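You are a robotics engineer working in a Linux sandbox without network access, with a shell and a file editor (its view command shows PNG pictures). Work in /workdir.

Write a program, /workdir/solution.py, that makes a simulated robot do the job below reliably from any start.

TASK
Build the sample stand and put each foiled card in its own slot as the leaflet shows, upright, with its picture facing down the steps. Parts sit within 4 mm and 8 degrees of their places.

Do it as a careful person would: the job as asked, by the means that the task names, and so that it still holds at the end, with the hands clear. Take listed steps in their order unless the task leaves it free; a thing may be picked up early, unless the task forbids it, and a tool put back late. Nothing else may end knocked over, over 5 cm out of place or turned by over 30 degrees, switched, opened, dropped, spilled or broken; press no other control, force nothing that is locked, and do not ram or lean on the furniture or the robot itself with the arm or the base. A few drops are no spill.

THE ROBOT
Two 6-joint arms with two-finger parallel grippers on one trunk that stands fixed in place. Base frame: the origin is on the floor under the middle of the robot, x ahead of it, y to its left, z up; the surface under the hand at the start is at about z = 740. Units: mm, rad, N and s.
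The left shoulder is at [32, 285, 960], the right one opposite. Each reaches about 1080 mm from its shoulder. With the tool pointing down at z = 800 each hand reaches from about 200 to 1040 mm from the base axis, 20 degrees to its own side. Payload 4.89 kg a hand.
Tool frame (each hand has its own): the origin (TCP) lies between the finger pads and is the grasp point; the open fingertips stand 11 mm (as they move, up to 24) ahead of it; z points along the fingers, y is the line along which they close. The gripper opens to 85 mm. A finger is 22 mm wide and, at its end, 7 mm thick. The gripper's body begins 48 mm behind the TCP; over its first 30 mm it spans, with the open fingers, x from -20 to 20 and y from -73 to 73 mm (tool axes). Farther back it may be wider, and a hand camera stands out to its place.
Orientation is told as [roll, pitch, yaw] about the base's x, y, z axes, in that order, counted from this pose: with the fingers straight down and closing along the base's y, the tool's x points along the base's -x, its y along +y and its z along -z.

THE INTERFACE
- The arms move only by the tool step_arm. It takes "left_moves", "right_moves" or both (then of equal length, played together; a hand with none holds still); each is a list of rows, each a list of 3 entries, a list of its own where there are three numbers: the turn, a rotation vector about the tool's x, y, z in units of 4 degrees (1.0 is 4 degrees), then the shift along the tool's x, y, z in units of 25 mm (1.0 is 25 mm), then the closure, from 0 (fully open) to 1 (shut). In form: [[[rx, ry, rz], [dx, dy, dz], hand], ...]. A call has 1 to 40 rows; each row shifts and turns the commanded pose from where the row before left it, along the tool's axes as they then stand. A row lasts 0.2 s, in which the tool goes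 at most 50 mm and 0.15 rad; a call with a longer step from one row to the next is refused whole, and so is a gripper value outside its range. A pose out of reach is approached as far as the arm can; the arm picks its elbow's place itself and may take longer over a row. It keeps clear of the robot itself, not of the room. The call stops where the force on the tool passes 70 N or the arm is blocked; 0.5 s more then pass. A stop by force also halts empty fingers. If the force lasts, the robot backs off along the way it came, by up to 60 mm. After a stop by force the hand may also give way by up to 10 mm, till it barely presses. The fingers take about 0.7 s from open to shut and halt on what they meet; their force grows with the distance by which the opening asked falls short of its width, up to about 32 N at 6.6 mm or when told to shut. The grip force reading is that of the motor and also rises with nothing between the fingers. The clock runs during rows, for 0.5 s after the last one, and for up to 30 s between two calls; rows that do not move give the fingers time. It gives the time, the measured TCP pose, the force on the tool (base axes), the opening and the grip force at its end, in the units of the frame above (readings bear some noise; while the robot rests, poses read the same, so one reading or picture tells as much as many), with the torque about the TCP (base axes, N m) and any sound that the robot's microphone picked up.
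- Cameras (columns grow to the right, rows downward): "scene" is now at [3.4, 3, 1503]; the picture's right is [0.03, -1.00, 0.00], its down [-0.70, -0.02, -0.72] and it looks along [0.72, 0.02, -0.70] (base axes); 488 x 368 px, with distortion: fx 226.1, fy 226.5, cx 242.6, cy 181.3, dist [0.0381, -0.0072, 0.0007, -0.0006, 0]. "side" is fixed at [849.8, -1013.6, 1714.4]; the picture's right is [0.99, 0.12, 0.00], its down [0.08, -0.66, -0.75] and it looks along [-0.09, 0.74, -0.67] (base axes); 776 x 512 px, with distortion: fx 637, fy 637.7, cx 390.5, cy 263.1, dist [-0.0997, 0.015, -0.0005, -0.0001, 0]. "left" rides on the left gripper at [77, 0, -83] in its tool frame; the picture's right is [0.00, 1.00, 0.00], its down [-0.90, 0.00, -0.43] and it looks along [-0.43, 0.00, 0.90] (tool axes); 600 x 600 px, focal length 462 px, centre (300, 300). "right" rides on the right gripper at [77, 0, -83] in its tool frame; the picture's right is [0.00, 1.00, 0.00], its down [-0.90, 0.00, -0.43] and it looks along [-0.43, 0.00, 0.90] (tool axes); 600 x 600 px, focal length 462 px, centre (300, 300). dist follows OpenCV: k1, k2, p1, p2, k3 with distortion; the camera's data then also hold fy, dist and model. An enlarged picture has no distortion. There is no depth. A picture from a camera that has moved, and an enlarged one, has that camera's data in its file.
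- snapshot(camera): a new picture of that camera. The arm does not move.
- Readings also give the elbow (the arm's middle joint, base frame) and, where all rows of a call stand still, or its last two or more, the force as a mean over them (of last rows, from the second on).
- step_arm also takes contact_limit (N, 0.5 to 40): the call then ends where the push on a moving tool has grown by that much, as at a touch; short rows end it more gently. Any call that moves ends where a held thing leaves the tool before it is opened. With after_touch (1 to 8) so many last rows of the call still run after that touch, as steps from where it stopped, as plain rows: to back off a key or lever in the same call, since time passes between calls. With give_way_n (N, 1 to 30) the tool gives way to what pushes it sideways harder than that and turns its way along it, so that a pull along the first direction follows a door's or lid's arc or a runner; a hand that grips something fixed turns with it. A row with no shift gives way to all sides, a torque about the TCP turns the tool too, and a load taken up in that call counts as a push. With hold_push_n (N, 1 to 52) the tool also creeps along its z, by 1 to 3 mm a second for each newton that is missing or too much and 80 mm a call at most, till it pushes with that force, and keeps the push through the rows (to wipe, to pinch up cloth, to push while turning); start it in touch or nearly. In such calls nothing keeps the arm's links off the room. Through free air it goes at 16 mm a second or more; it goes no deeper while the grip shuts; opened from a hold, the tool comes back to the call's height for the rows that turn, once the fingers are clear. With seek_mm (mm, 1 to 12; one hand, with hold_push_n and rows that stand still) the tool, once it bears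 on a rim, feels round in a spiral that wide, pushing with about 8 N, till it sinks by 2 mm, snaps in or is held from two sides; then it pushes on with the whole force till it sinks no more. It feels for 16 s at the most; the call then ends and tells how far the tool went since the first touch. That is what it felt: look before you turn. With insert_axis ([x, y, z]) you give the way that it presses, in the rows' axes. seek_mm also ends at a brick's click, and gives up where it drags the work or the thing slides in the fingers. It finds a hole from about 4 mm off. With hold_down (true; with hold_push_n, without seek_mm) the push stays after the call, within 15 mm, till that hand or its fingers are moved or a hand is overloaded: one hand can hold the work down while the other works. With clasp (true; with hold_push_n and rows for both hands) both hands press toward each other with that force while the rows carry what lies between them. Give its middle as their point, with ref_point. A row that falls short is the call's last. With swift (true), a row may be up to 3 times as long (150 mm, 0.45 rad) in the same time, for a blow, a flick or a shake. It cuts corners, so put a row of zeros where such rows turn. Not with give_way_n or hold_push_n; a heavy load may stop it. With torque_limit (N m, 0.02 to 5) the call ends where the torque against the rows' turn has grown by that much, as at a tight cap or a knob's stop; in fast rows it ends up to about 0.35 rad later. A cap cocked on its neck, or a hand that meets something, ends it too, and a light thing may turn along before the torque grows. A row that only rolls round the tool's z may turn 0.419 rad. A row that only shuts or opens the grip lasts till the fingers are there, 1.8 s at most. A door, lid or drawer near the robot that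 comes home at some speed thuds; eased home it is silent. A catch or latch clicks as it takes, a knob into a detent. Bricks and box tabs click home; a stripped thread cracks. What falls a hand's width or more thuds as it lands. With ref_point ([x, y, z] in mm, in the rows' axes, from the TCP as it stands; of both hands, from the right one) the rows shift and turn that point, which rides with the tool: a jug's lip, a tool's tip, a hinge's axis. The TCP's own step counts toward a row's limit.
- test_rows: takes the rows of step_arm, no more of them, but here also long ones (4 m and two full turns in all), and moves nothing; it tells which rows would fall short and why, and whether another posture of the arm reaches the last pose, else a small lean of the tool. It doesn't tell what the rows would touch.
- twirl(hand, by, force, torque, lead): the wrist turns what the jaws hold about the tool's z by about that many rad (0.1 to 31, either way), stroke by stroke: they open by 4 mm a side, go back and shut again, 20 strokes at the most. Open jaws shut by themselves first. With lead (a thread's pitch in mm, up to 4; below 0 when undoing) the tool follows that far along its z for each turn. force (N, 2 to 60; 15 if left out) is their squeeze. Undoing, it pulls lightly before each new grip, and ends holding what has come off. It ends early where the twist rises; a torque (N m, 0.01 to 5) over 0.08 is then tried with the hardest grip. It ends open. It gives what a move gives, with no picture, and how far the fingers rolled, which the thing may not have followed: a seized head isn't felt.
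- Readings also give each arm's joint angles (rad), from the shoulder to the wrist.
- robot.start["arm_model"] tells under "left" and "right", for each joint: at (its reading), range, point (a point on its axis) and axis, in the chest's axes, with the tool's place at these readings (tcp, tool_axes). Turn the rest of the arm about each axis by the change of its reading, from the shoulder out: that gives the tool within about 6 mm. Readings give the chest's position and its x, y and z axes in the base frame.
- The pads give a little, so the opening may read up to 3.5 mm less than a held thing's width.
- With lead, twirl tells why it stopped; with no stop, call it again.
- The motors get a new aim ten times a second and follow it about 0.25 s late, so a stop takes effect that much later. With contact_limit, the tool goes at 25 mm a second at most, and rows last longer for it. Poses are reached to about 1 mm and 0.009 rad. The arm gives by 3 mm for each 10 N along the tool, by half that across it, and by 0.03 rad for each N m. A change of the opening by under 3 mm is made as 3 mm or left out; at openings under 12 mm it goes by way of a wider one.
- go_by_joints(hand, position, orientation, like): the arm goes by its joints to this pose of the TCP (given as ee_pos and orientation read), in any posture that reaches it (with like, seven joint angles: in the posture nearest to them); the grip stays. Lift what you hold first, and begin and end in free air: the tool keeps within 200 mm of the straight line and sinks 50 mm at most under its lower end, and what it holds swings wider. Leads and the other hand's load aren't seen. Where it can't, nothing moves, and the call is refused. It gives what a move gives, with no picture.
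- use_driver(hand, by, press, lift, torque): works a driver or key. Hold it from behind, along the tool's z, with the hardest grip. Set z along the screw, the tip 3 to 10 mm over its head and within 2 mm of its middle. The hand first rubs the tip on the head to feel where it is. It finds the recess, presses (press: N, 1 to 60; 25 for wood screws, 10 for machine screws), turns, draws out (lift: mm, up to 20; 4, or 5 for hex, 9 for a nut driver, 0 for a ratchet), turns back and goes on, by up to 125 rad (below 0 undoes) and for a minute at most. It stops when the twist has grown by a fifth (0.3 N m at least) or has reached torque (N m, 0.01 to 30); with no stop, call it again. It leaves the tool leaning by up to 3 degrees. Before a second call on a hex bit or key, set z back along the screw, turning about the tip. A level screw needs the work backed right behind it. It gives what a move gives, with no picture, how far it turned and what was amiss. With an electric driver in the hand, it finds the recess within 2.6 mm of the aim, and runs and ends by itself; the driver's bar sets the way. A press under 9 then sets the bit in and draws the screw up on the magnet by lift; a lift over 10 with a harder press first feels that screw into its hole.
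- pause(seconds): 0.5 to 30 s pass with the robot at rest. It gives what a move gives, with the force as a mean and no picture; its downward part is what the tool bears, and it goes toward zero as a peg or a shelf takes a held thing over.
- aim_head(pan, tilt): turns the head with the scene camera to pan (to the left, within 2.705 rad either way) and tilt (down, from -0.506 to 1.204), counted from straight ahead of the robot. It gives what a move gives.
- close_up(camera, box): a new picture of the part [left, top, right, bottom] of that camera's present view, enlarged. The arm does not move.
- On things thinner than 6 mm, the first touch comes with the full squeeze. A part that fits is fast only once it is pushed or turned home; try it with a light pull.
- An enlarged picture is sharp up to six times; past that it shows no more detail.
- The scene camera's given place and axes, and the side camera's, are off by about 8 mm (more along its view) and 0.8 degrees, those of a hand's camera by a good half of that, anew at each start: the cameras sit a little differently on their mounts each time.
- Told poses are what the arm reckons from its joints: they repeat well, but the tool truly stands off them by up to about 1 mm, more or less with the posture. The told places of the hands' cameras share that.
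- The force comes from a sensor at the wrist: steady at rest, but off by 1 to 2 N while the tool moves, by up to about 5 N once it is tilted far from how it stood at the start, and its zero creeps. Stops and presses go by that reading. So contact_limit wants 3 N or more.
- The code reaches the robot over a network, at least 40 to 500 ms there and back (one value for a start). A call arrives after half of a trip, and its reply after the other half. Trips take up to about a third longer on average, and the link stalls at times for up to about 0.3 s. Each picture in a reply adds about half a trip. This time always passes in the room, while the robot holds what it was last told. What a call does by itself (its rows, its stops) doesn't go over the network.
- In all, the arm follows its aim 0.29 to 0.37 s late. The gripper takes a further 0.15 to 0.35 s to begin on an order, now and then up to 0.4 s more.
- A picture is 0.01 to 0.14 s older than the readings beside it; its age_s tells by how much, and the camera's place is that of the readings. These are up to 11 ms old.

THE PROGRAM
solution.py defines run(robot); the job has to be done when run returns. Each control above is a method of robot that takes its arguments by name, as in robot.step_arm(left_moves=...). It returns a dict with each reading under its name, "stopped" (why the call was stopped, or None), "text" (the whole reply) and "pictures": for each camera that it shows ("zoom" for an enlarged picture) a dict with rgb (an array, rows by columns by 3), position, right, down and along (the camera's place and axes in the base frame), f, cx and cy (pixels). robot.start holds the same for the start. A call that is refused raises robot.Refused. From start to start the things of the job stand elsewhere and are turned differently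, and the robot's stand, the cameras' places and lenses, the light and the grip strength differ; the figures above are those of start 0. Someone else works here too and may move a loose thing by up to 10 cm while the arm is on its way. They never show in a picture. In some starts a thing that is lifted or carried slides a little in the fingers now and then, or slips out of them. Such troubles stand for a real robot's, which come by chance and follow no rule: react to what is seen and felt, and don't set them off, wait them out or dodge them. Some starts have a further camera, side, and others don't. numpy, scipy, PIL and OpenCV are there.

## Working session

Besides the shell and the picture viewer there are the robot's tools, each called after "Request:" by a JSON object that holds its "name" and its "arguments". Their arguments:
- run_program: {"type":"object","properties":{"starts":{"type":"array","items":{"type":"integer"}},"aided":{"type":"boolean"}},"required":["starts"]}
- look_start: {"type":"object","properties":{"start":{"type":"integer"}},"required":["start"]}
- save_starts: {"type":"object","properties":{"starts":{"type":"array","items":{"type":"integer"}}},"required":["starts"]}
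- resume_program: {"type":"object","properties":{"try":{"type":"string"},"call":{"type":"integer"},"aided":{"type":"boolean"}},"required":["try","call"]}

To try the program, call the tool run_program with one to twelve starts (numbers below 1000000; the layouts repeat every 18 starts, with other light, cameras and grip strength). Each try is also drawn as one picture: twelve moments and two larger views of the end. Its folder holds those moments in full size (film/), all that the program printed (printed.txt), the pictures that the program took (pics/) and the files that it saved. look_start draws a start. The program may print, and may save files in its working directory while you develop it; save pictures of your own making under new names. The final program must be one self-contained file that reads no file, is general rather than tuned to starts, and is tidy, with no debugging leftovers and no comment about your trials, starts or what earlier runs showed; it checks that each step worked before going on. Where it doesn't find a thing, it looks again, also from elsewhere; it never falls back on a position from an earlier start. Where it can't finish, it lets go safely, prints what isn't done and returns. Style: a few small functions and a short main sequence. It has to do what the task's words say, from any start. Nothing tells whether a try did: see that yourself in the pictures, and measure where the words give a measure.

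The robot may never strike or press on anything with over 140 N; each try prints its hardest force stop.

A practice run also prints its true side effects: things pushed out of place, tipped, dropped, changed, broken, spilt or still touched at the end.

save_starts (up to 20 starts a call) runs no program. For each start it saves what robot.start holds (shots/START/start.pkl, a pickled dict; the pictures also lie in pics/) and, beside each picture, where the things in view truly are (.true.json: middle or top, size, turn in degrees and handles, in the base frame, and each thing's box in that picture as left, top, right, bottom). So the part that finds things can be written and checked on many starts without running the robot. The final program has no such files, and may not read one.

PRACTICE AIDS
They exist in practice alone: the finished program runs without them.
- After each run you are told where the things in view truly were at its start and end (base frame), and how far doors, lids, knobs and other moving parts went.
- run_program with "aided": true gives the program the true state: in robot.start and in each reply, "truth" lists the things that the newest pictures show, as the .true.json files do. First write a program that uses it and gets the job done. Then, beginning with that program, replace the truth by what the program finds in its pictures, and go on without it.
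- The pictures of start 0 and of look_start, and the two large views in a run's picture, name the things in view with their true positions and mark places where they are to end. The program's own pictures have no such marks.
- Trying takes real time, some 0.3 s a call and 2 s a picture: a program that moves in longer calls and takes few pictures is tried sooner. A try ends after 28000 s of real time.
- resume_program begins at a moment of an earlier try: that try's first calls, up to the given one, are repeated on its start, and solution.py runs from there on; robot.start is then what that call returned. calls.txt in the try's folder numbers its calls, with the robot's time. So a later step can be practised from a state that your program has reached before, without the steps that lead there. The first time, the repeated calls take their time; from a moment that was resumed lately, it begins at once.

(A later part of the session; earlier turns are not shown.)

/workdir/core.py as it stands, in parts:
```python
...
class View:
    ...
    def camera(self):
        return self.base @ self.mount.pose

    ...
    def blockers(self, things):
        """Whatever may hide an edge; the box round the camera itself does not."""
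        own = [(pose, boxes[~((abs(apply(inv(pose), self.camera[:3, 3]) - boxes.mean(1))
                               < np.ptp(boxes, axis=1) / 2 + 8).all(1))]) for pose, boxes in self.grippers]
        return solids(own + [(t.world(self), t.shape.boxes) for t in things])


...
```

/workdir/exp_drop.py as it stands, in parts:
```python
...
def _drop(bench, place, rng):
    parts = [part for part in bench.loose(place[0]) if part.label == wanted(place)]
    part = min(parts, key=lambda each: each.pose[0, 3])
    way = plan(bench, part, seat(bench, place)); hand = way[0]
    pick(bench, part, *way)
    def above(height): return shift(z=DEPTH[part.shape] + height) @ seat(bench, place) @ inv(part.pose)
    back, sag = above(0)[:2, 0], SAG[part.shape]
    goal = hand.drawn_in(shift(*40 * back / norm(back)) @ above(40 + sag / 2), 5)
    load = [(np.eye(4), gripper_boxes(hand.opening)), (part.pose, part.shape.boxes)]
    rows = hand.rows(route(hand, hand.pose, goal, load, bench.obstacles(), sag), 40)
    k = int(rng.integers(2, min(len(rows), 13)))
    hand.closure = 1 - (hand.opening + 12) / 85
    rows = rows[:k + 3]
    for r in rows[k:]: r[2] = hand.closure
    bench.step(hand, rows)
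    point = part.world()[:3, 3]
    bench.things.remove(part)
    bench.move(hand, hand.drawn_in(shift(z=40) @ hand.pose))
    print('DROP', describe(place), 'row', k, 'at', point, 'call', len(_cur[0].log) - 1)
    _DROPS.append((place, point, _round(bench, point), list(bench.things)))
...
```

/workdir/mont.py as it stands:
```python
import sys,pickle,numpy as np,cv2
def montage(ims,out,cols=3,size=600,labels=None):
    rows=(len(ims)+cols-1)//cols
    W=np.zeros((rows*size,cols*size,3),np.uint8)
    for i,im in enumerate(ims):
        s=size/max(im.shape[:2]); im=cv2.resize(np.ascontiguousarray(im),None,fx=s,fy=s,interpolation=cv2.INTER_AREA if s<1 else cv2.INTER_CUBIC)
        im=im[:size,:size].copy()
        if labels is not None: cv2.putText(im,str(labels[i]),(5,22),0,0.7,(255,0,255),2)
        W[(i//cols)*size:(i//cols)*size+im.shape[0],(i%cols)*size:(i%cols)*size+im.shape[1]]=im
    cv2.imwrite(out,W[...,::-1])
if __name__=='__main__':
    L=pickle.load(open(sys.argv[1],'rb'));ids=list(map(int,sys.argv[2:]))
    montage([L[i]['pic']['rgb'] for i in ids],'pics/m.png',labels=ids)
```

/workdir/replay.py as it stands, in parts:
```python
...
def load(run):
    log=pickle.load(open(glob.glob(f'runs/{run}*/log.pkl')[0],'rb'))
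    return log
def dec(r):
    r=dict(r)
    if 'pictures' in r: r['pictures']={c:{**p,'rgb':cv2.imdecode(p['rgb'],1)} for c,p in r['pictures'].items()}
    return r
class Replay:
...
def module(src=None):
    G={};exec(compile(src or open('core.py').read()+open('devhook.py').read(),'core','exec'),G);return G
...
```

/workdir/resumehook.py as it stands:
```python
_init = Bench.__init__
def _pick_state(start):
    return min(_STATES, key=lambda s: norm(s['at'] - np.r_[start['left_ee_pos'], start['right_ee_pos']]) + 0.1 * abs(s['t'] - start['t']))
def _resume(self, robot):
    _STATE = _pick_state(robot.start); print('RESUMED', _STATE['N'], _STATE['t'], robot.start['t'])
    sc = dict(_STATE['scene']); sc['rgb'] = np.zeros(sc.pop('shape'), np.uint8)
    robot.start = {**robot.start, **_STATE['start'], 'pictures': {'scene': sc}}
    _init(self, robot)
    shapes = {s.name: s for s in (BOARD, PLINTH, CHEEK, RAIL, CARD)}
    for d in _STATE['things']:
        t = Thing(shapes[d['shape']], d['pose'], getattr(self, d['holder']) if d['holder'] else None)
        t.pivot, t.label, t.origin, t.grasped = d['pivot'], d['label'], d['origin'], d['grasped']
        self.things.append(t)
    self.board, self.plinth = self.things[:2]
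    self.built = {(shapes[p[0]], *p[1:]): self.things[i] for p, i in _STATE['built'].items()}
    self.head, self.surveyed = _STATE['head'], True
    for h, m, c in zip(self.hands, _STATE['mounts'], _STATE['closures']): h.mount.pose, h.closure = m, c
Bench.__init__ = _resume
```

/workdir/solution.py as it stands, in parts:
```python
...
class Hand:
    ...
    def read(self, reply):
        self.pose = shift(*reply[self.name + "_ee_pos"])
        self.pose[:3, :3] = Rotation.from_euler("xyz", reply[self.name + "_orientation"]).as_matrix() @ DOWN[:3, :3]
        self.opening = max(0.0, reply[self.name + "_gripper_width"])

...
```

View /workdir/pics/m.png

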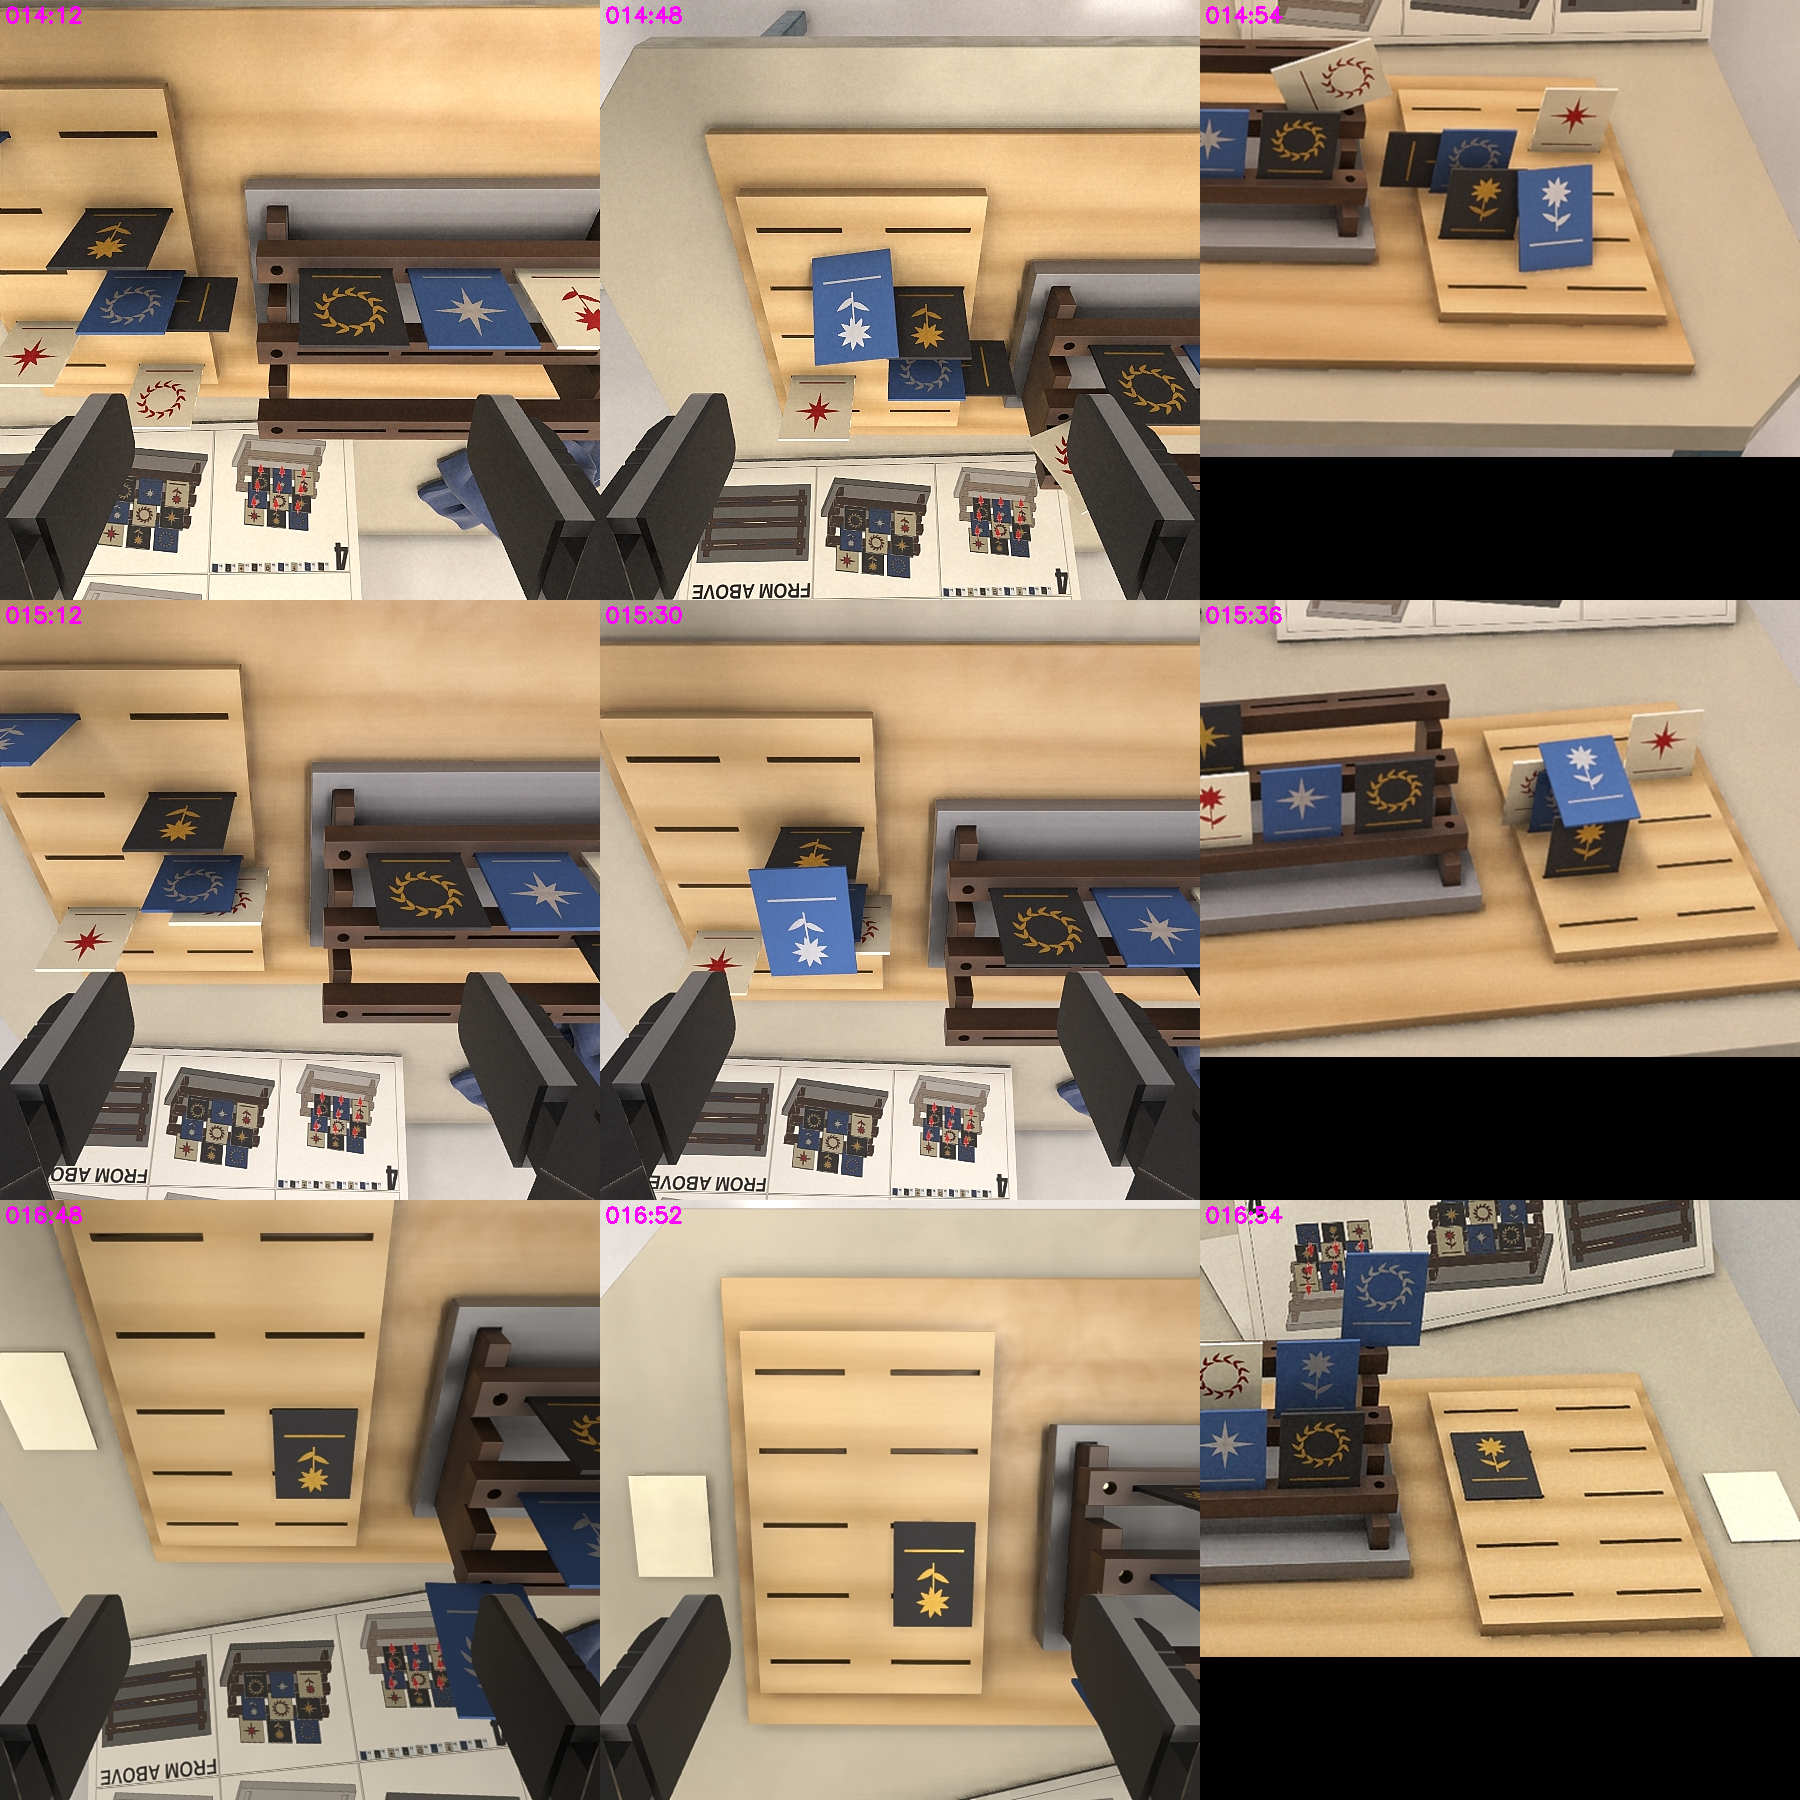

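```bash
cd /workdir && sed -i 's/k = int(rng.integers(2, min(len(rows), 13)))/k = int(rng.integers(1, max(3, min(len(rows) - 3, 12))))/' exp_drop.py && for r in 2019 2021 2023 2020; do grep -m1 -A2 '^PLAN' runs/012_start$r/printed.txt | cut -c1-100; done; python3 mkstate.py 012_start2019:25 012_start2021:73 012_start2023:25 012_start2020:71 exp_drop.py; sed -n 22,28p runs/012_start2019/calls.txt
```

```text
PLAN cheek None [720.07 305.15 752.37] left tool z [ 0.38  0.   -0.92] x [-0.92 -0.   -0.38] hold [ 
   #28 search(1 views) cheek 0.88 d=-0.14 0.03 -0.02 -0.01 -0.03 -0.09
   #30 feel went [  1.7  -0.2 -75.1] left 0.99 F [0.6, 0.5, -0.4] T [-0.05, 0.04, -0.04] 
PLAN cheek None [720.23 305.78 752.33] left tool z [ 0.38  0.01 -0.92] x [-0.92 -0.   -0.38] hold [ 
   #28 search(1 views) cheek 0.99 d=-0.39 0.01 -0.24 -0.03 -0.03 0.02
   #30 feel went [  1.3   0.3 -74.5] left 1.18 F [0.8, -0.5, -0.6] T [0.09, 0.07, 0.06] 
PLAN cheek None [719.55 304.66 752.73] left tool z [ 0.38  0.   -0.92] x [-0.92  0.   -0.38] hold [ 
   #28 search(1 views) cheek 0.89 d=-0.01 -0.41 -0.31 -0.03 -0.03 -0.04
   #30 feel went [  0.4   0.2 -75.6] left 0.69 F [-2.4, 1.2, 1.1] T [-0.17, -0.26, -0.05] 
PLAN cheek None [719.66 405.17 752.84] left tool z [ 0.13  0.   -0.99] x [-0.99 -0.   -0.13] hold [ 
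   #28 search(1 views) cheek 0.86 d=0.07 0.00 -0.58 -0.02 -0.04 -0.11
   #30 feel went [ -0.6   0.1 -76.2] left 1.40 F [-0.2, -0.2, 0.3] T [0.02, -0.03, 0.0] 
25 t 51.9 built 0 held []
73 t 167.5 built 2 held []
25 t 52.4 built 0 held []
71 t 175.2 built 2 held []
22 49.7 s snapshot
23 51.9 s step_arm
24 52.0 s snapshot
25 82.2 s close_up
26 85.1 s step_arm
27 89.2 s step_arm
28 89.3 s snapshot
```

```bash
cd /workdir && python3 mkstate.py 012_start2019:26 012_start2021:73 012_start2023:26 012_start2020:71 exp_drop.py
```

```text
26 t 85.1 built 0 held []
73 t 167.5 built 2 held []
26 t 85.8 built 0 held []
71 t 175.2 built 2 held []
```

Request:
{"name": "resume_program", "arguments": {"try": "012_start2019", "call": 26, "aided": true}}

```text
start 2019: the program ran to its end; ended at 167 s after 36 calls; force stops 0; side effects: none; picture: runs/017_start2019/film.png
truly, at the start (base frame, mm): stepped cheek middle [720.0, 305.0, 798.0], turned -90.0 degrees; stepped cheek middle [886.0, 305.0, 798.0], turned -90.0 degrees; card rail middle [803.0, 240.0, 761.0], turned 0.0 degrees; flower sample middle [753.0, -333.0, 789.0], turned -90.0 degrees; star sample middle [853.0, -247.0, 789.0], turned -90.0 degrees; wreath sample middle [703.0, -247.0, 789.0], turned -90.0 degrees; card rail middle [803.0, 185.0, 761.0], turned 0.0 degrees; star sample middle [803.0, -333.0, 789.0], turned -90.0 degrees; wreath sample middle [903.0, -247.0, 789.0], turned -90.0 degrees; flower sample middle [703.0, -333.0, 789.0], turned -90.0 degrees; card rail middle [657.0, 28.0, 761.0], turned -78.0 degrees; wreath sample middle [803.0, -247.0, 789.0], turned -90.0 degrees; flower sample middle [753.0, -247.0, 789.0], turned -90.0 degrees; star sample middle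 [853.0, -333.0, 789.0], turned -90.0 degrees; stand plinth middle [813.0, -45.0, 761.0], turned -90.0 degrees
truly, at the end (base frame, mm): stepped cheek middle [746.0, 151.0, 767.0], turned 90.0 degrees; stepped cheek middle [875.0, 282.0, 798.0], turned -90.0 degrees; card rail middle [803.0, 240.0, 761.0], turned 0.0 degrees; flower sample middle [753.0, -333.0, 789.0], turned -90.0 degrees; star sample middle [853.0, -247.0, 789.0], turned -90.0 degrees; wreath sample middle [703.0, -247.0, 789.0], turned -90.0 degrees; card rail middle [803.0, 185.0, 761.0], turned 0.0 degrees; star sample middle [803.0, -333.0, 789.0], turned -90.0 degrees; wreath sample middle [903.0, -247.0, 789.0], turned -90.0 degrees; flower sample middle [703.0, -333.0, 789.0], turned -90.0 degrees; card rail middle [657.0, 28.0, 761.0], turned -78.0 degrees; wreath sample middle [803.0, -247.0, 789.0], turned -90.0 degrees; flower sample middle [753.0, -247.0, 789.0], turned -90.0 degrees; star sample middle [853.0, -333.0, 789.0], turned -90.0 degrees; folded blue t-shirt middle [824.0, 475.0, 771.0], turned -89.0 degrees; folded blue t-shirt middle [823.0, 467.0, 750.0], turned -91.0 degrees
row 4 at [741.04 134.94 814.46] call 8
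PLAN cheek None [886.74 305.33 752.16] left tool z [-0.    0.01 -1.  ] x [-1. -0.  0.] hold [10.  0. 48.] spare 72 72
   #20 search(1 views) cheek 0.93 d=-0.76 0.15 -0.15 -0.03 0.07 -0.04
   #22 feel went [  0.3   0.6 -75.3] left 1.08 F [0.7, -0.3, 0.1] T [0.03, 0.09, 0.02] 
   #23 grip 0 -> 12.2  41.1 N  F [0.3, -0.7, 0.1]
DROP left cheek row 1 at [852.38 231.65 816.31] call 26
The stand is built and all nine cards are in their slots.



                                                                                                                                                                                                                                                                                                                                                                                                                                                                                                                                                                                                                                                                                                                                                                                                                                                                                                                                                                                                                                                                                                                                                                                                                                                                                                                                                                                                                                                                                                                                                                                                                                                                                                                                                                                                                                                                                                                                                                                                                                     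                                           
cpu 2.0 calls 37
```

Request:
{"name": "resume_program", "arguments": {"try": "012_start2021", "call": 73, "aided": true}}

```text
start 2021: the program ran to its end; ended at 288 s after 55 calls; force stops 0; side effects: none; picture: runs/018_start2021/film.png
truly, at the start (base frame, mm): stepped cheek middle [720.0, 305.0, 798.0], turned -90.0 degrees; stepped cheek middle [886.0, 305.0, 798.0], turned -90.0 degrees; card rail middle [908.0, 264.0, 761.0], turned 174.0 degrees; flower sample middle [753.0, -333.0, 789.0], turned -90.0 degrees; star sample middle [853.0, -247.0, 789.0], turned -90.0 degrees; wreath sample middle [703.0, -247.0, 789.0], turned -90.0 degrees; card rail middle [803.0, 185.0, 761.0], turned 0.0 degrees; star sample middle [803.0, -333.0, 789.0], turned -90.0 degrees; wreath sample middle [903.0, -247.0, 789.0], turned -90.0 degrees; flower sample middle [703.0, -333.0, 789.0], turned -90.0 degrees; card rail middle [803.0, 130.0, 761.0], turned 0.0 degrees; wreath sample middle [803.0, -247.0, 789.0], turned -90.0 degrees; flower sample middle [753.0, -247.0, 789.0], turned -90.0 degrees; star sample middle [853.0, -333.0, 789.0], turned -90.0 degrees; stand plinth middle [813.0, -45.0, 761.0], turned -90.0 degrees; work board middle [803.0, -25.0, 752.0], turned -90.0 degrees
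truly, at the end (base frame, mm): stepped cheek middle [813.0, -150.0, 806.0], turned -90.0 degrees; stepped cheek middle [813.0, 60.0, 806.0], turned -90.0 degrees; card rail middle [885.0, 113.0, 778.0], turned 126.0 degrees; flower sample middle [753.0, -333.0, 789.0], turned -90.0 degrees; star sample middle [853.0, -247.0, 789.0], turned -90.0 degrees; wreath sample middle [703.0, -247.0, 789.0], turned -90.0 degrees; card rail middle [763.0, 205.0, 761.0], turned 17.0 degrees; star sample middle [803.0, -333.0, 789.0], turned -90.0 degrees; wreath sample middle [903.0, -247.0, 789.0], turned -90.0 degrees; flower sample middle [703.0, -333.0, 789.0], turned -90.0 degrees; card rail middle [784.0, 114.0, 762.0], turned 17.0 degrees; wreath sample middle [803.0, -247.0, 789.0], turned -90.0 degrees; flower sample middle [753.0, -247.0, 789.0], turned -90.0 degrees; star sample middle [853.0, -333.0, 789.0], turned -90.0 degrees; folded blue t-shirt middle [824.0, 475.0, 771.0], turned -89.0 degrees; folded blue t-shirt middle [823.0, 466.0, 750.0], turned -91.0 degrees
6
PLAN rail None [908.87 264.54 751.9 ] left tool z [ 0.38 -0.04 -0.92] x [-0.92  0.1  -0.38] hold [ 9.12 -0.   28.84] spare 157 34
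   #39 search(1 views) rail 0.94 d=-1.09 -0.02 0.04 -0.02 -0.09 -0.19
   #41 feel went [ -0.1  -0.1 -20.9] left 0.14 F [0.6, -0.4, -1.0] T [0.05, 0.01, 0.05] 
   #42 grip 0 -> 19.9  43.6 N  F [0.6, -0.4, -1.2]
   #44 heard: thud
DROP rail of step 3 row 8 at [874.09  83.34 893.85] call 45
The stand is built and all nine cards are in their slots.



                                                                                                                                                                                                                                                                                                                                                                                                                                                                                                                                                                                                                                                                                                                                                                                                                                                                                                                                                                                                                                                                                                                                                                                                                                                                                                                                                                                                                                                                                                                                                                                                                                                                                                                                                                                                                                                                                                                                                                                                                                                                                
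cpu 3.9 calls 56
```

Request:
{"name": "resume_program", "arguments": {"try": "012_start2023", "call": 26, "aided": true}}

```text
start 2023: the program ran to its end; ended at 176 s after 37 calls; force stops 0; side effects: none; picture: runs/019_start2023/film.png
truly, at the start (base frame, mm): stepped cheek middle [720.0, 305.0, 798.0], turned -90.0 degrees; stepped cheek middle [886.0, 305.0, 798.0], turned -90.0 degrees; card rail middle [803.0, 240.0, 761.0], turned 0.0 degrees; flower sample middle [753.0, -333.0, 789.0], turned -90.0 degrees; star sample middle [853.0, -247.0, 789.0], turned -90.0 degrees; wreath sample middle [703.0, -247.0, 789.0], turned -90.0 degrees; card rail middle [728.0, 185.0, 761.0], turned -11.0 degrees; star sample middle [803.0, -333.0, 789.0], turned -90.0 degrees; wreath sample middle [903.0, -247.0, 789.0], turned -90.0 degrees; flower sample middle [703.0, -333.0, 789.0], turned -90.0 degrees; card rail middle [803.0, 130.0, 761.0], turned 0.0 degrees; wreath sample middle [803.0, -247.0, 789.0], turned -90.0 degrees; flower sample middle [753.0, -247.0, 789.0], turned -90.0 degrees; star sample middle [853.0, -333.0, 789.0], turned -90.0 degrees; stand plinth middle [813.0, -45.0, 761.0], turned -90.0 degrees; work board middle [803.0, -25.0, 752.0], turned -90.0 degrees
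truly, at the end (base frame, mm): stepped cheek middle [752.0, 16.0, 776.0], turned -58.0 degrees; stepped cheek middle [856.0, 189.0, 766.0], turned 90.0 degrees; card rail middle [803.0, 240.0, 761.0], turned 0.0 degrees; flower sample middle [753.0, -333.0, 789.0], turned -90.0 degrees; star sample middle [853.0, -247.0, 789.0], turned -90.0 degrees; wreath sample middle [703.0, -247.0, 789.0], turned -90.0 degrees; card rail middle [728.0, 185.0, 761.0], turned -11.0 degrees; star sample middle [803.0, -333.0, 789.0], turned -90.0 degrees; wreath sample middle [903.0, -247.0, 789.0], turned -90.0 degrees; flower sample middle [703.0, -333.0, 789.0], turned -90.0 degrees; card rail middle [803.0, 130.0, 761.0], turned 0.0 degrees; wreath sample middle [803.0, -247.0, 789.0], turned -90.0 degrees; flower sample middle [753.0, -247.0, 789.0], turned -90.0 degrees; star sample middle [853.0, -333.0, 789.0], turned -90.0 degrees; folded blue t-shirt middle [824.0, 475.0, 771.0], turned -89.0 degrees; folded blue t-shirt middle [823.0, 466.0, 750.0], turned -91.0 degrees
w 9 at [756.9   -7.46 815.8 ] call 8
PLAN cheek None [886.58 304.66 752.28] left tool z [ 0.    0.01 -1.  ] x [-1. -0. -0.] hold [10.  0. 48.] spare 73 73
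   #21 search(1 views) cheek 0.90 d=-1.01 -0.17 0.22 -0.02 0.14 -0.01
   #23 feel went [  0.1   0.1 -74.9] left 0.66 F [-0.6, 0.3, 0.5] T [-0.07, -0.08, 0.01] 
   #24 grip 0 -> 12.0  27.9 N  F [-0.2, 0.2, 0.7]
DROP left cheek row 3 at [822.76 169.26 815.38] call 27
The stand is built and all nine cards are in their slots.



                                                                                                                                                                                                                                                                                                                                                                                                                                                                                                                                                                                                                                                                                                                                                                                                                                                                                                                                                                                                                                                                                                                                                                                                                                                                                                                                                                                                                                                                                                                                                                                                                                                                                                                                                                                                                                                                                                                                                                                                                                                                                
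cpu 1.9 calls 38
```

Request:
{"name": "resume_program", "arguments": {"try": "012_start2020", "call": 71, "aided": true}}

```text
start 2020: the program ran to its end; ended at 238 s after 26 calls; force stops 0; side effects: none; picture: runs/020_start2020/film.png
truly, at the start (base frame, mm): stepped cheek middle [720.0, 405.0, 798.0], turned -90.0 degrees; stepped cheek middle [886.0, 405.0, 798.0], turned -90.0 degrees; card rail middle [803.0, 340.0, 761.0], turned 0.0 degrees; flower sample middle [753.0, -233.0, 789.0], turned -90.0 degrees; star sample middle [853.0, -147.0, 789.0], turned -90.0 degrees; wreath sample middle [703.0, -147.0, 789.0], turned -90.0 degrees; card rail middle [803.0, 285.0, 761.0], turned 0.0 degrees; star sample middle [803.0, -233.0, 789.0], turned -90.0 degrees; wreath sample middle [903.0, -147.0, 789.0], turned -90.0 degrees; flower sample middle [703.0, -233.0, 789.0], turned -90.0 degrees; card rail middle [803.0, 230.0, 761.0], turned 0.0 degrees; wreath sample middle [803.0, -147.0, 789.0], turned -90.0 degrees; flower sample middle [753.0, -147.0, 789.0], turned -90.0 degrees; star sample middle [853.0, -233.0, 789.0], turned -90.0 degrees
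truly, at the end (base frame, mm): stepped cheek middle [813.0, -50.0, 806.0], turned -90.0 degrees; stepped cheek middle [813.0, 160.0, 806.0], turned -90.0 degrees; card rail middle [794.0, 251.0, 779.0], turned 25.0 degrees; flower sample middle [753.0, -233.0, 789.0], turned -90.0 degrees; star sample middle [853.0, -147.0, 789.0], turned -90.0 degrees; wreath sample middle [703.0, -147.0, 789.0], turned -90.0 degrees; card rail middle [803.0, 285.0, 761.0], turned 0.0 degrees; star sample middle [803.0, -233.0, 789.0], turned -90.0 degrees; wreath sample middle [903.0, -147.0, 789.0], turned -90.0 degrees; flower sample middle [703.0, -233.0, 789.0], turned -90.0 degrees; card rail middle [803.0, 230.0, 761.0], turned 0.0 degrees; wreath sample middle [803.0, -147.0, 789.0], turned -90.0 degrees; flower sample middle [753.0, -147.0, 789.0], turned -90.0 degrees; star sample middle [853.0, -233.0, 789.0], turned -90.0 degrees; folded blue t-shirt middle [824.0, 575.0, 771.0], turned -89.0 degrees; folded blue t-shirt middle [823.0, 566.0, 750.0], turned -91.0 degrees
] left tool z [-0.  0. -1.] x [-1.  0.  0.] hold [-0.    0.   26.83] spare 165 73
   #20 search(1 views) rail 0.55 d=0.27 -0.07 -0.10 0.00 0.04 0.02
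TROUBLE the rail is not where it was
PLAN rail None [802.51 285.1  752.6 ] left tool z [ 0.13  0.   -0.99] x [-0.99  0.   -0.13] hold [ 3.11 -0.   27.93] spare 201 42
   #24 search(1 views) rail 0.51 d=0.07 -0.16 -0.33 0.01 0.02 -0.11
TROUBLE the rail is not where it was
The stand is built and all nine cards are in their slots.



                                                                                                                                                                                                                                                                                                                                                                                                                                                                                                                                                                                                                                                                                                                                                                                                                                                                                                                                                                                                                                                                                                                                                                                                                                                                                                                                                                                                                                                                                                                                                                                                                                                                                                                                                                                                                                                                                                                                                                                                                                                                                
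cpu 2.8 calls 27
```

```bash
cd /workdir && python3 - <<'E'
from replay import *
ims=[];lab=[]
for run in ('017','018','019','020'):
    log=load(run);ids=[i for i,l in enumerate(log) if l[0]=='close_up']
    for i in ids: ims.append(list(dec(log[i][2])['pictures'].values())[0]['rgb']);lab.append(run+':%d'%i)
montage(ims,'pics/m.png',3,560,lab)
E
```

```text
(no output)
```

View /workdir/pics/m.png

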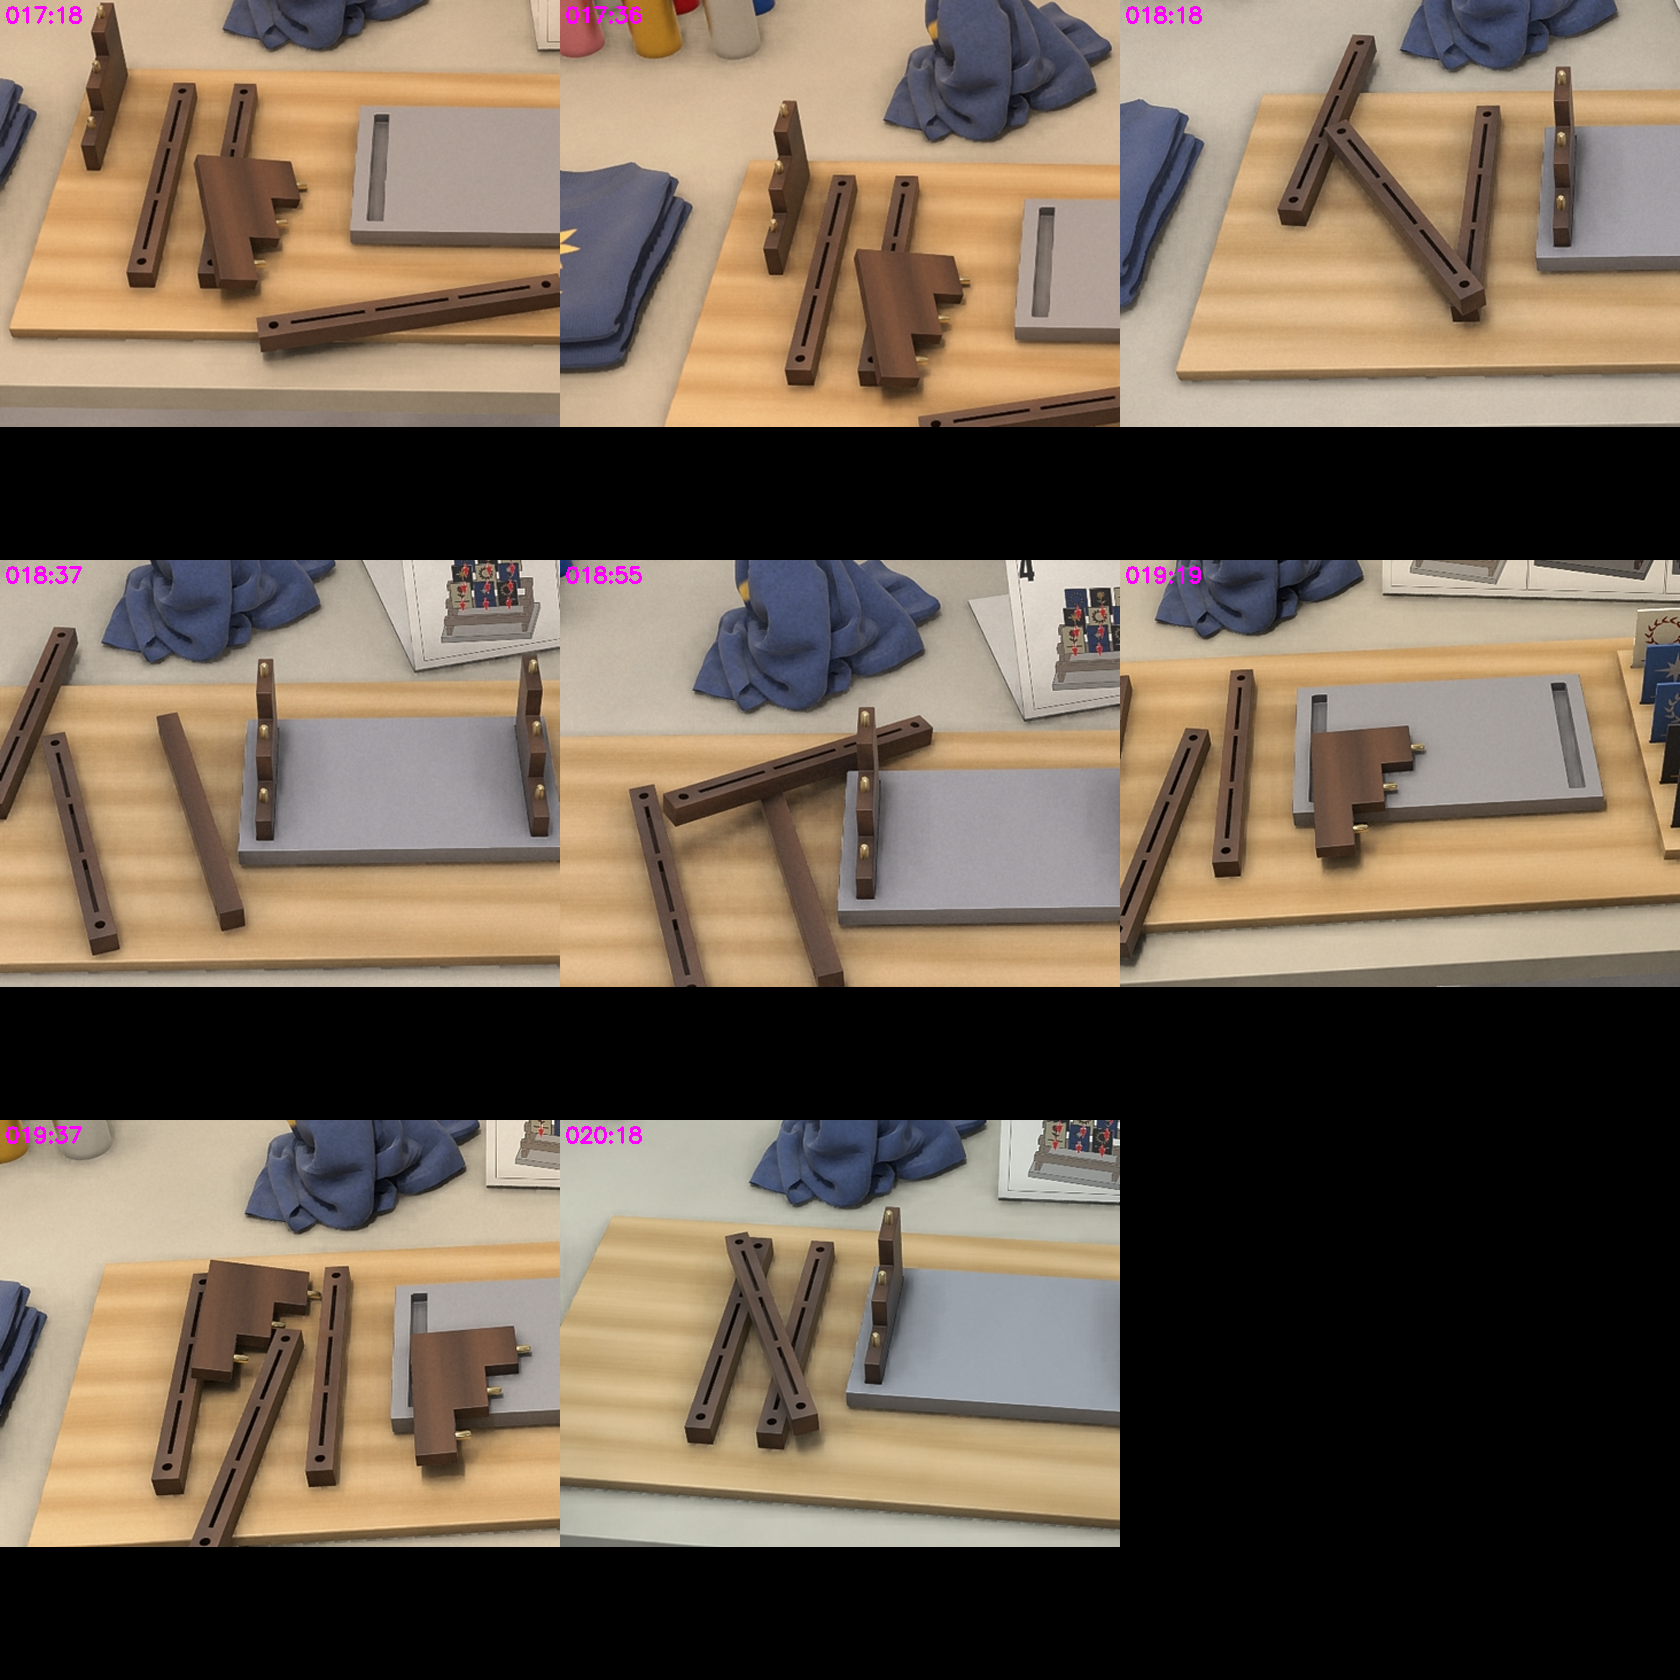

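```bash
cd /workdir && mkdir -p drops && cat > mkdrops.py <<'E'
"""mkdrops.py RUN.. : dumps the views after each test drop"""
import sys,io,contextlib
from replay import *
for run in sys.argv[1:]:
    d=glob.glob(f'runs/{run}*')[0]
    G=module(open(d+'/solution.py').read());log=load(run);rb=Replay(log);G['_cur'][0]=rb
    truths=[];snap=[];r0=G['_round']
    def rnd(bench,point):
        v=r0(bench,point);truths.append({(t['name'],*t['centre']):t for l in rb.log[-10:] for t in l[2].get('truth',[])})
        snap.append([(t.shape.name,t.pose,t.label,[(p[0].name,*p[1:]) for p,q in bench.built.items() if q is t]) for t in bench.things]);return v
    G['_round']=rnd
    with contextlib.redirect_stdout(io.StringIO()):
        try:G['_run'](rb)
        except End:pass
    for k,(place,point,views,_) in enumerate(G['_DROPS']):
        V=[dict(rgb=v.rgb.astype(np.uint8),f=v.focal,cx=v.centre[0]+.5,cy=v.centre[1]+.5,camera=v.camera,grippers=v.grippers) for v in views]
        pickle.dump(dict(shape=place[0].name,label=G['wanted'](place),place=(place[0].name,*place[1:]),point=point,views=V,things=snap[k],truth=list(truths[k].values()),arm=rb.start['arm_model'],chest=rb.start['chest position']),open(f'drops/{run}_{k}.pkl','wb'))
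        print(run,k,place[0].name,G['wanted'](place),len(V))
E
python3 mkdrops.py 013 014 015 016 017 018 019 020; python3 - <<'E'
import pickle
d=pickle.load(open('/workdir/drops/013_0.pkl','rb'));print(d['arm']['right'])
E
```

```text
013 0 card ('cream', 'flower') 5
013 1 card ('blue', 'star') 5
013 2 card ('black', 'wreath') 5
014 0 card ('black', 'star') 5
014 1 card ('cream', 'wreath') 5
014 2 card ('blue', 'flower') 5
015 0 card ('cream', 'wreath') 5
015 1 card ('blue', 'flower') 5
016 0 card ('blue', 'wreath') 5
016 1 card ('black', 'flower') 5
016 2 card ('cream', 'star') 5
017 0 cheek None 5
017 1 cheek None 5
018 0 rail None 5
018 1 rail None 5
018 2 rail None 5
019 0 cheek None 5
019 1 cheek None 5
020 0 rail None 5
{'at': [-0.00785, 0.17139, 0.0, 1.61617, 1.78826, 1.57097, -0.00716], 'range': [[-2.96706, 2.96706], [-1.65806, 1.95477], [0.0, 0.0], [0.03491, 2.86234], [-1.15192, 4.76475], [-2.96706, 2.96706], [-3.05433, 3.05433]], 'point': [[60.0, -420.0, 0.0], [61.1, -282.0, 0.0], [61.1, -282.0, 0.0], [132.5, -413.6, 418.8], [515.3, -416.6, 334.4], [516.3, -289.6, 334.4], [616.4, -290.4, 234.5]], 'axis': [[0.0, 0.0, 1.0], [0.0078, 1.0, 0.0], [0.0, 0.0, 0.0], [0.0078, 1.0, 0.0], [-0.0078, -1.0, 0.0], [-1.0, 0.0078, -0.0006], [0.0006, -0.0002, -1.0]], 'slides': [False, False, False, False, False, False, False], 'tcp': [616.5, -290.4, 92.5], 'tool_axes': [[-1.0, 0.0007, -0.0006], [0.0007, 1.0, -0.0002], [0.0006, -0.0002, -1.0]]}
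```

```bash
cd /workdir && cat > dl.py <<'E'
"""loader for the drop cases"""
import pickle,glob,numpy as np,cv2,sys
from replay import module,overlay,montage
def core(): return module(open('core.py').read())
def case(G,name):
    d=pickle.load(open(f'drops/{name}.pkl','rb'))
    sh={s.name:s for s in (G[k] for k in('BOARD','PLINTH','CHEEK','RAIL','CARD'))}
    class R: start={'arm_model':d['arm'],'chest position':d['chest'],**{h+k:v for h,s in(('left',1),('right',-1)) for k,v in(('_ee_pos',[560,430*s,1030]),('_orientation',[0,0,0]),('_gripper_width',85))}}
    b=G['Bench'](R)
    for n,p,l,pl in d['things']:
        t=G['Thing'](sh[n],p);t.label=l;b.things.append(t)
        for q in pl:b.built[(sh[q[0]],*q[1:])]=t
    b.board,b.plinth=b.things[:2];b.surveyed=True
    V=[]
    for v in d['views']:
        w=G['View'](v,v['camera'],G['Thing'](None,np.eye(4)),[]);w.grippers=v['grippers'];V.append(w)
    d['shape']=sh[d['shape']];d['place']=(d['shape'],*d['place'][1:])
    return b,V,d
NAMES=sorted(f[6:-4] for f in glob.glob('drops/*.pkl'))
E
cat > ttone.py <<'E'
from dl import *
G=core();globals().update({k:v for k,v in G.items() if not k.startswith('__')})
np.set_printoptions(precision=2,suppress=True,linewidth=150)
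M=np.array([[1,1,0],[0,-2,1],[-1,1,0]])
acc={}
for name in NAMES:
    b,V,d=case(G,name)
    for v in V:
        pic=np.log(cv2.medianBlur(v.rgb.astype(np.uint8),5)[1::3,1::3]+8.)@M
        rows,cols=np.indices(pic.shape[:2]).reshape(2,-1)*3+1
        rays=np.c_[(np.c_[cols,rows]-v.centre)/v.focal,np.ones(len(rows))]@v.camera[:3,:3].T
        bl=v.blockers(b.things);D=[]
        for c,a,h in zip(*bl):
            o,r=a@(v.camera[:3,3]-c),rays@a.T+1e-9;n,f=(-h-o)/r,(h-o)/r;e,l=np.minimum(n,f).max(1),np.maximum(n,f).min(1)
            D.append(np.where((e<l)&(l>0),e,np.inf))
        D=np.array(D);fr=np.where(np.isfinite(D.min(0)),D.argmin(0),-1);flat=pic.reshape(-1,3)
        names=[(t.label[0] if t.label else t.shape.name) for t in b.things for _ in t.shape.boxes];off=len(D)-len(names)
        ref=np.median(flat[(fr==off)|(fr==off+1)],0)
        acc.setdefault('ref',[]).append(ref)
        for k,n in enumerate(names):
            if (fr==k+off).sum()>150: acc.setdefault(n,[]).append(np.median(flat[fr==k+off],0)-ref)
for n,a in acc.items(): print(n,len(a),np.percentile(a,[5,50,95],axis=0).T.ravel())
E
python3 ttone.py
```

```text
ref 95 [ 0.4   0.5   0.59 -0.15 -0.12 -0.09  4.99  5.12  5.26]
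board 161 [-0.04  0.    0.03 -0.02  0.    0.01 -0.11  0.    0.06]
plinth 95 [-0.48 -0.45 -0.38  0.12  0.14  0.16 -0.65 -0.35  0.09]
black 84 [-0.43 -0.37 -0.29  0.11  0.14  0.17 -1.61 -1.3  -1.09]
cheek 139 [-0.23 -0.07  0.19  0.1   0.17  0.19 -1.6  -1.3  -0.79]
rail 233 [-0.25 -0.11  0.03  0.14  0.18  0.2  -1.24 -0.76 -0.52]
blue 85 [-1.17 -1.03 -0.57  0.19  0.22  0.25 -1.21 -0.94 -0.38]
cream 57 [-0.31 -0.23 -0.17  0.01  0.04  0.06 -0.32 -0.05  0.13]
```

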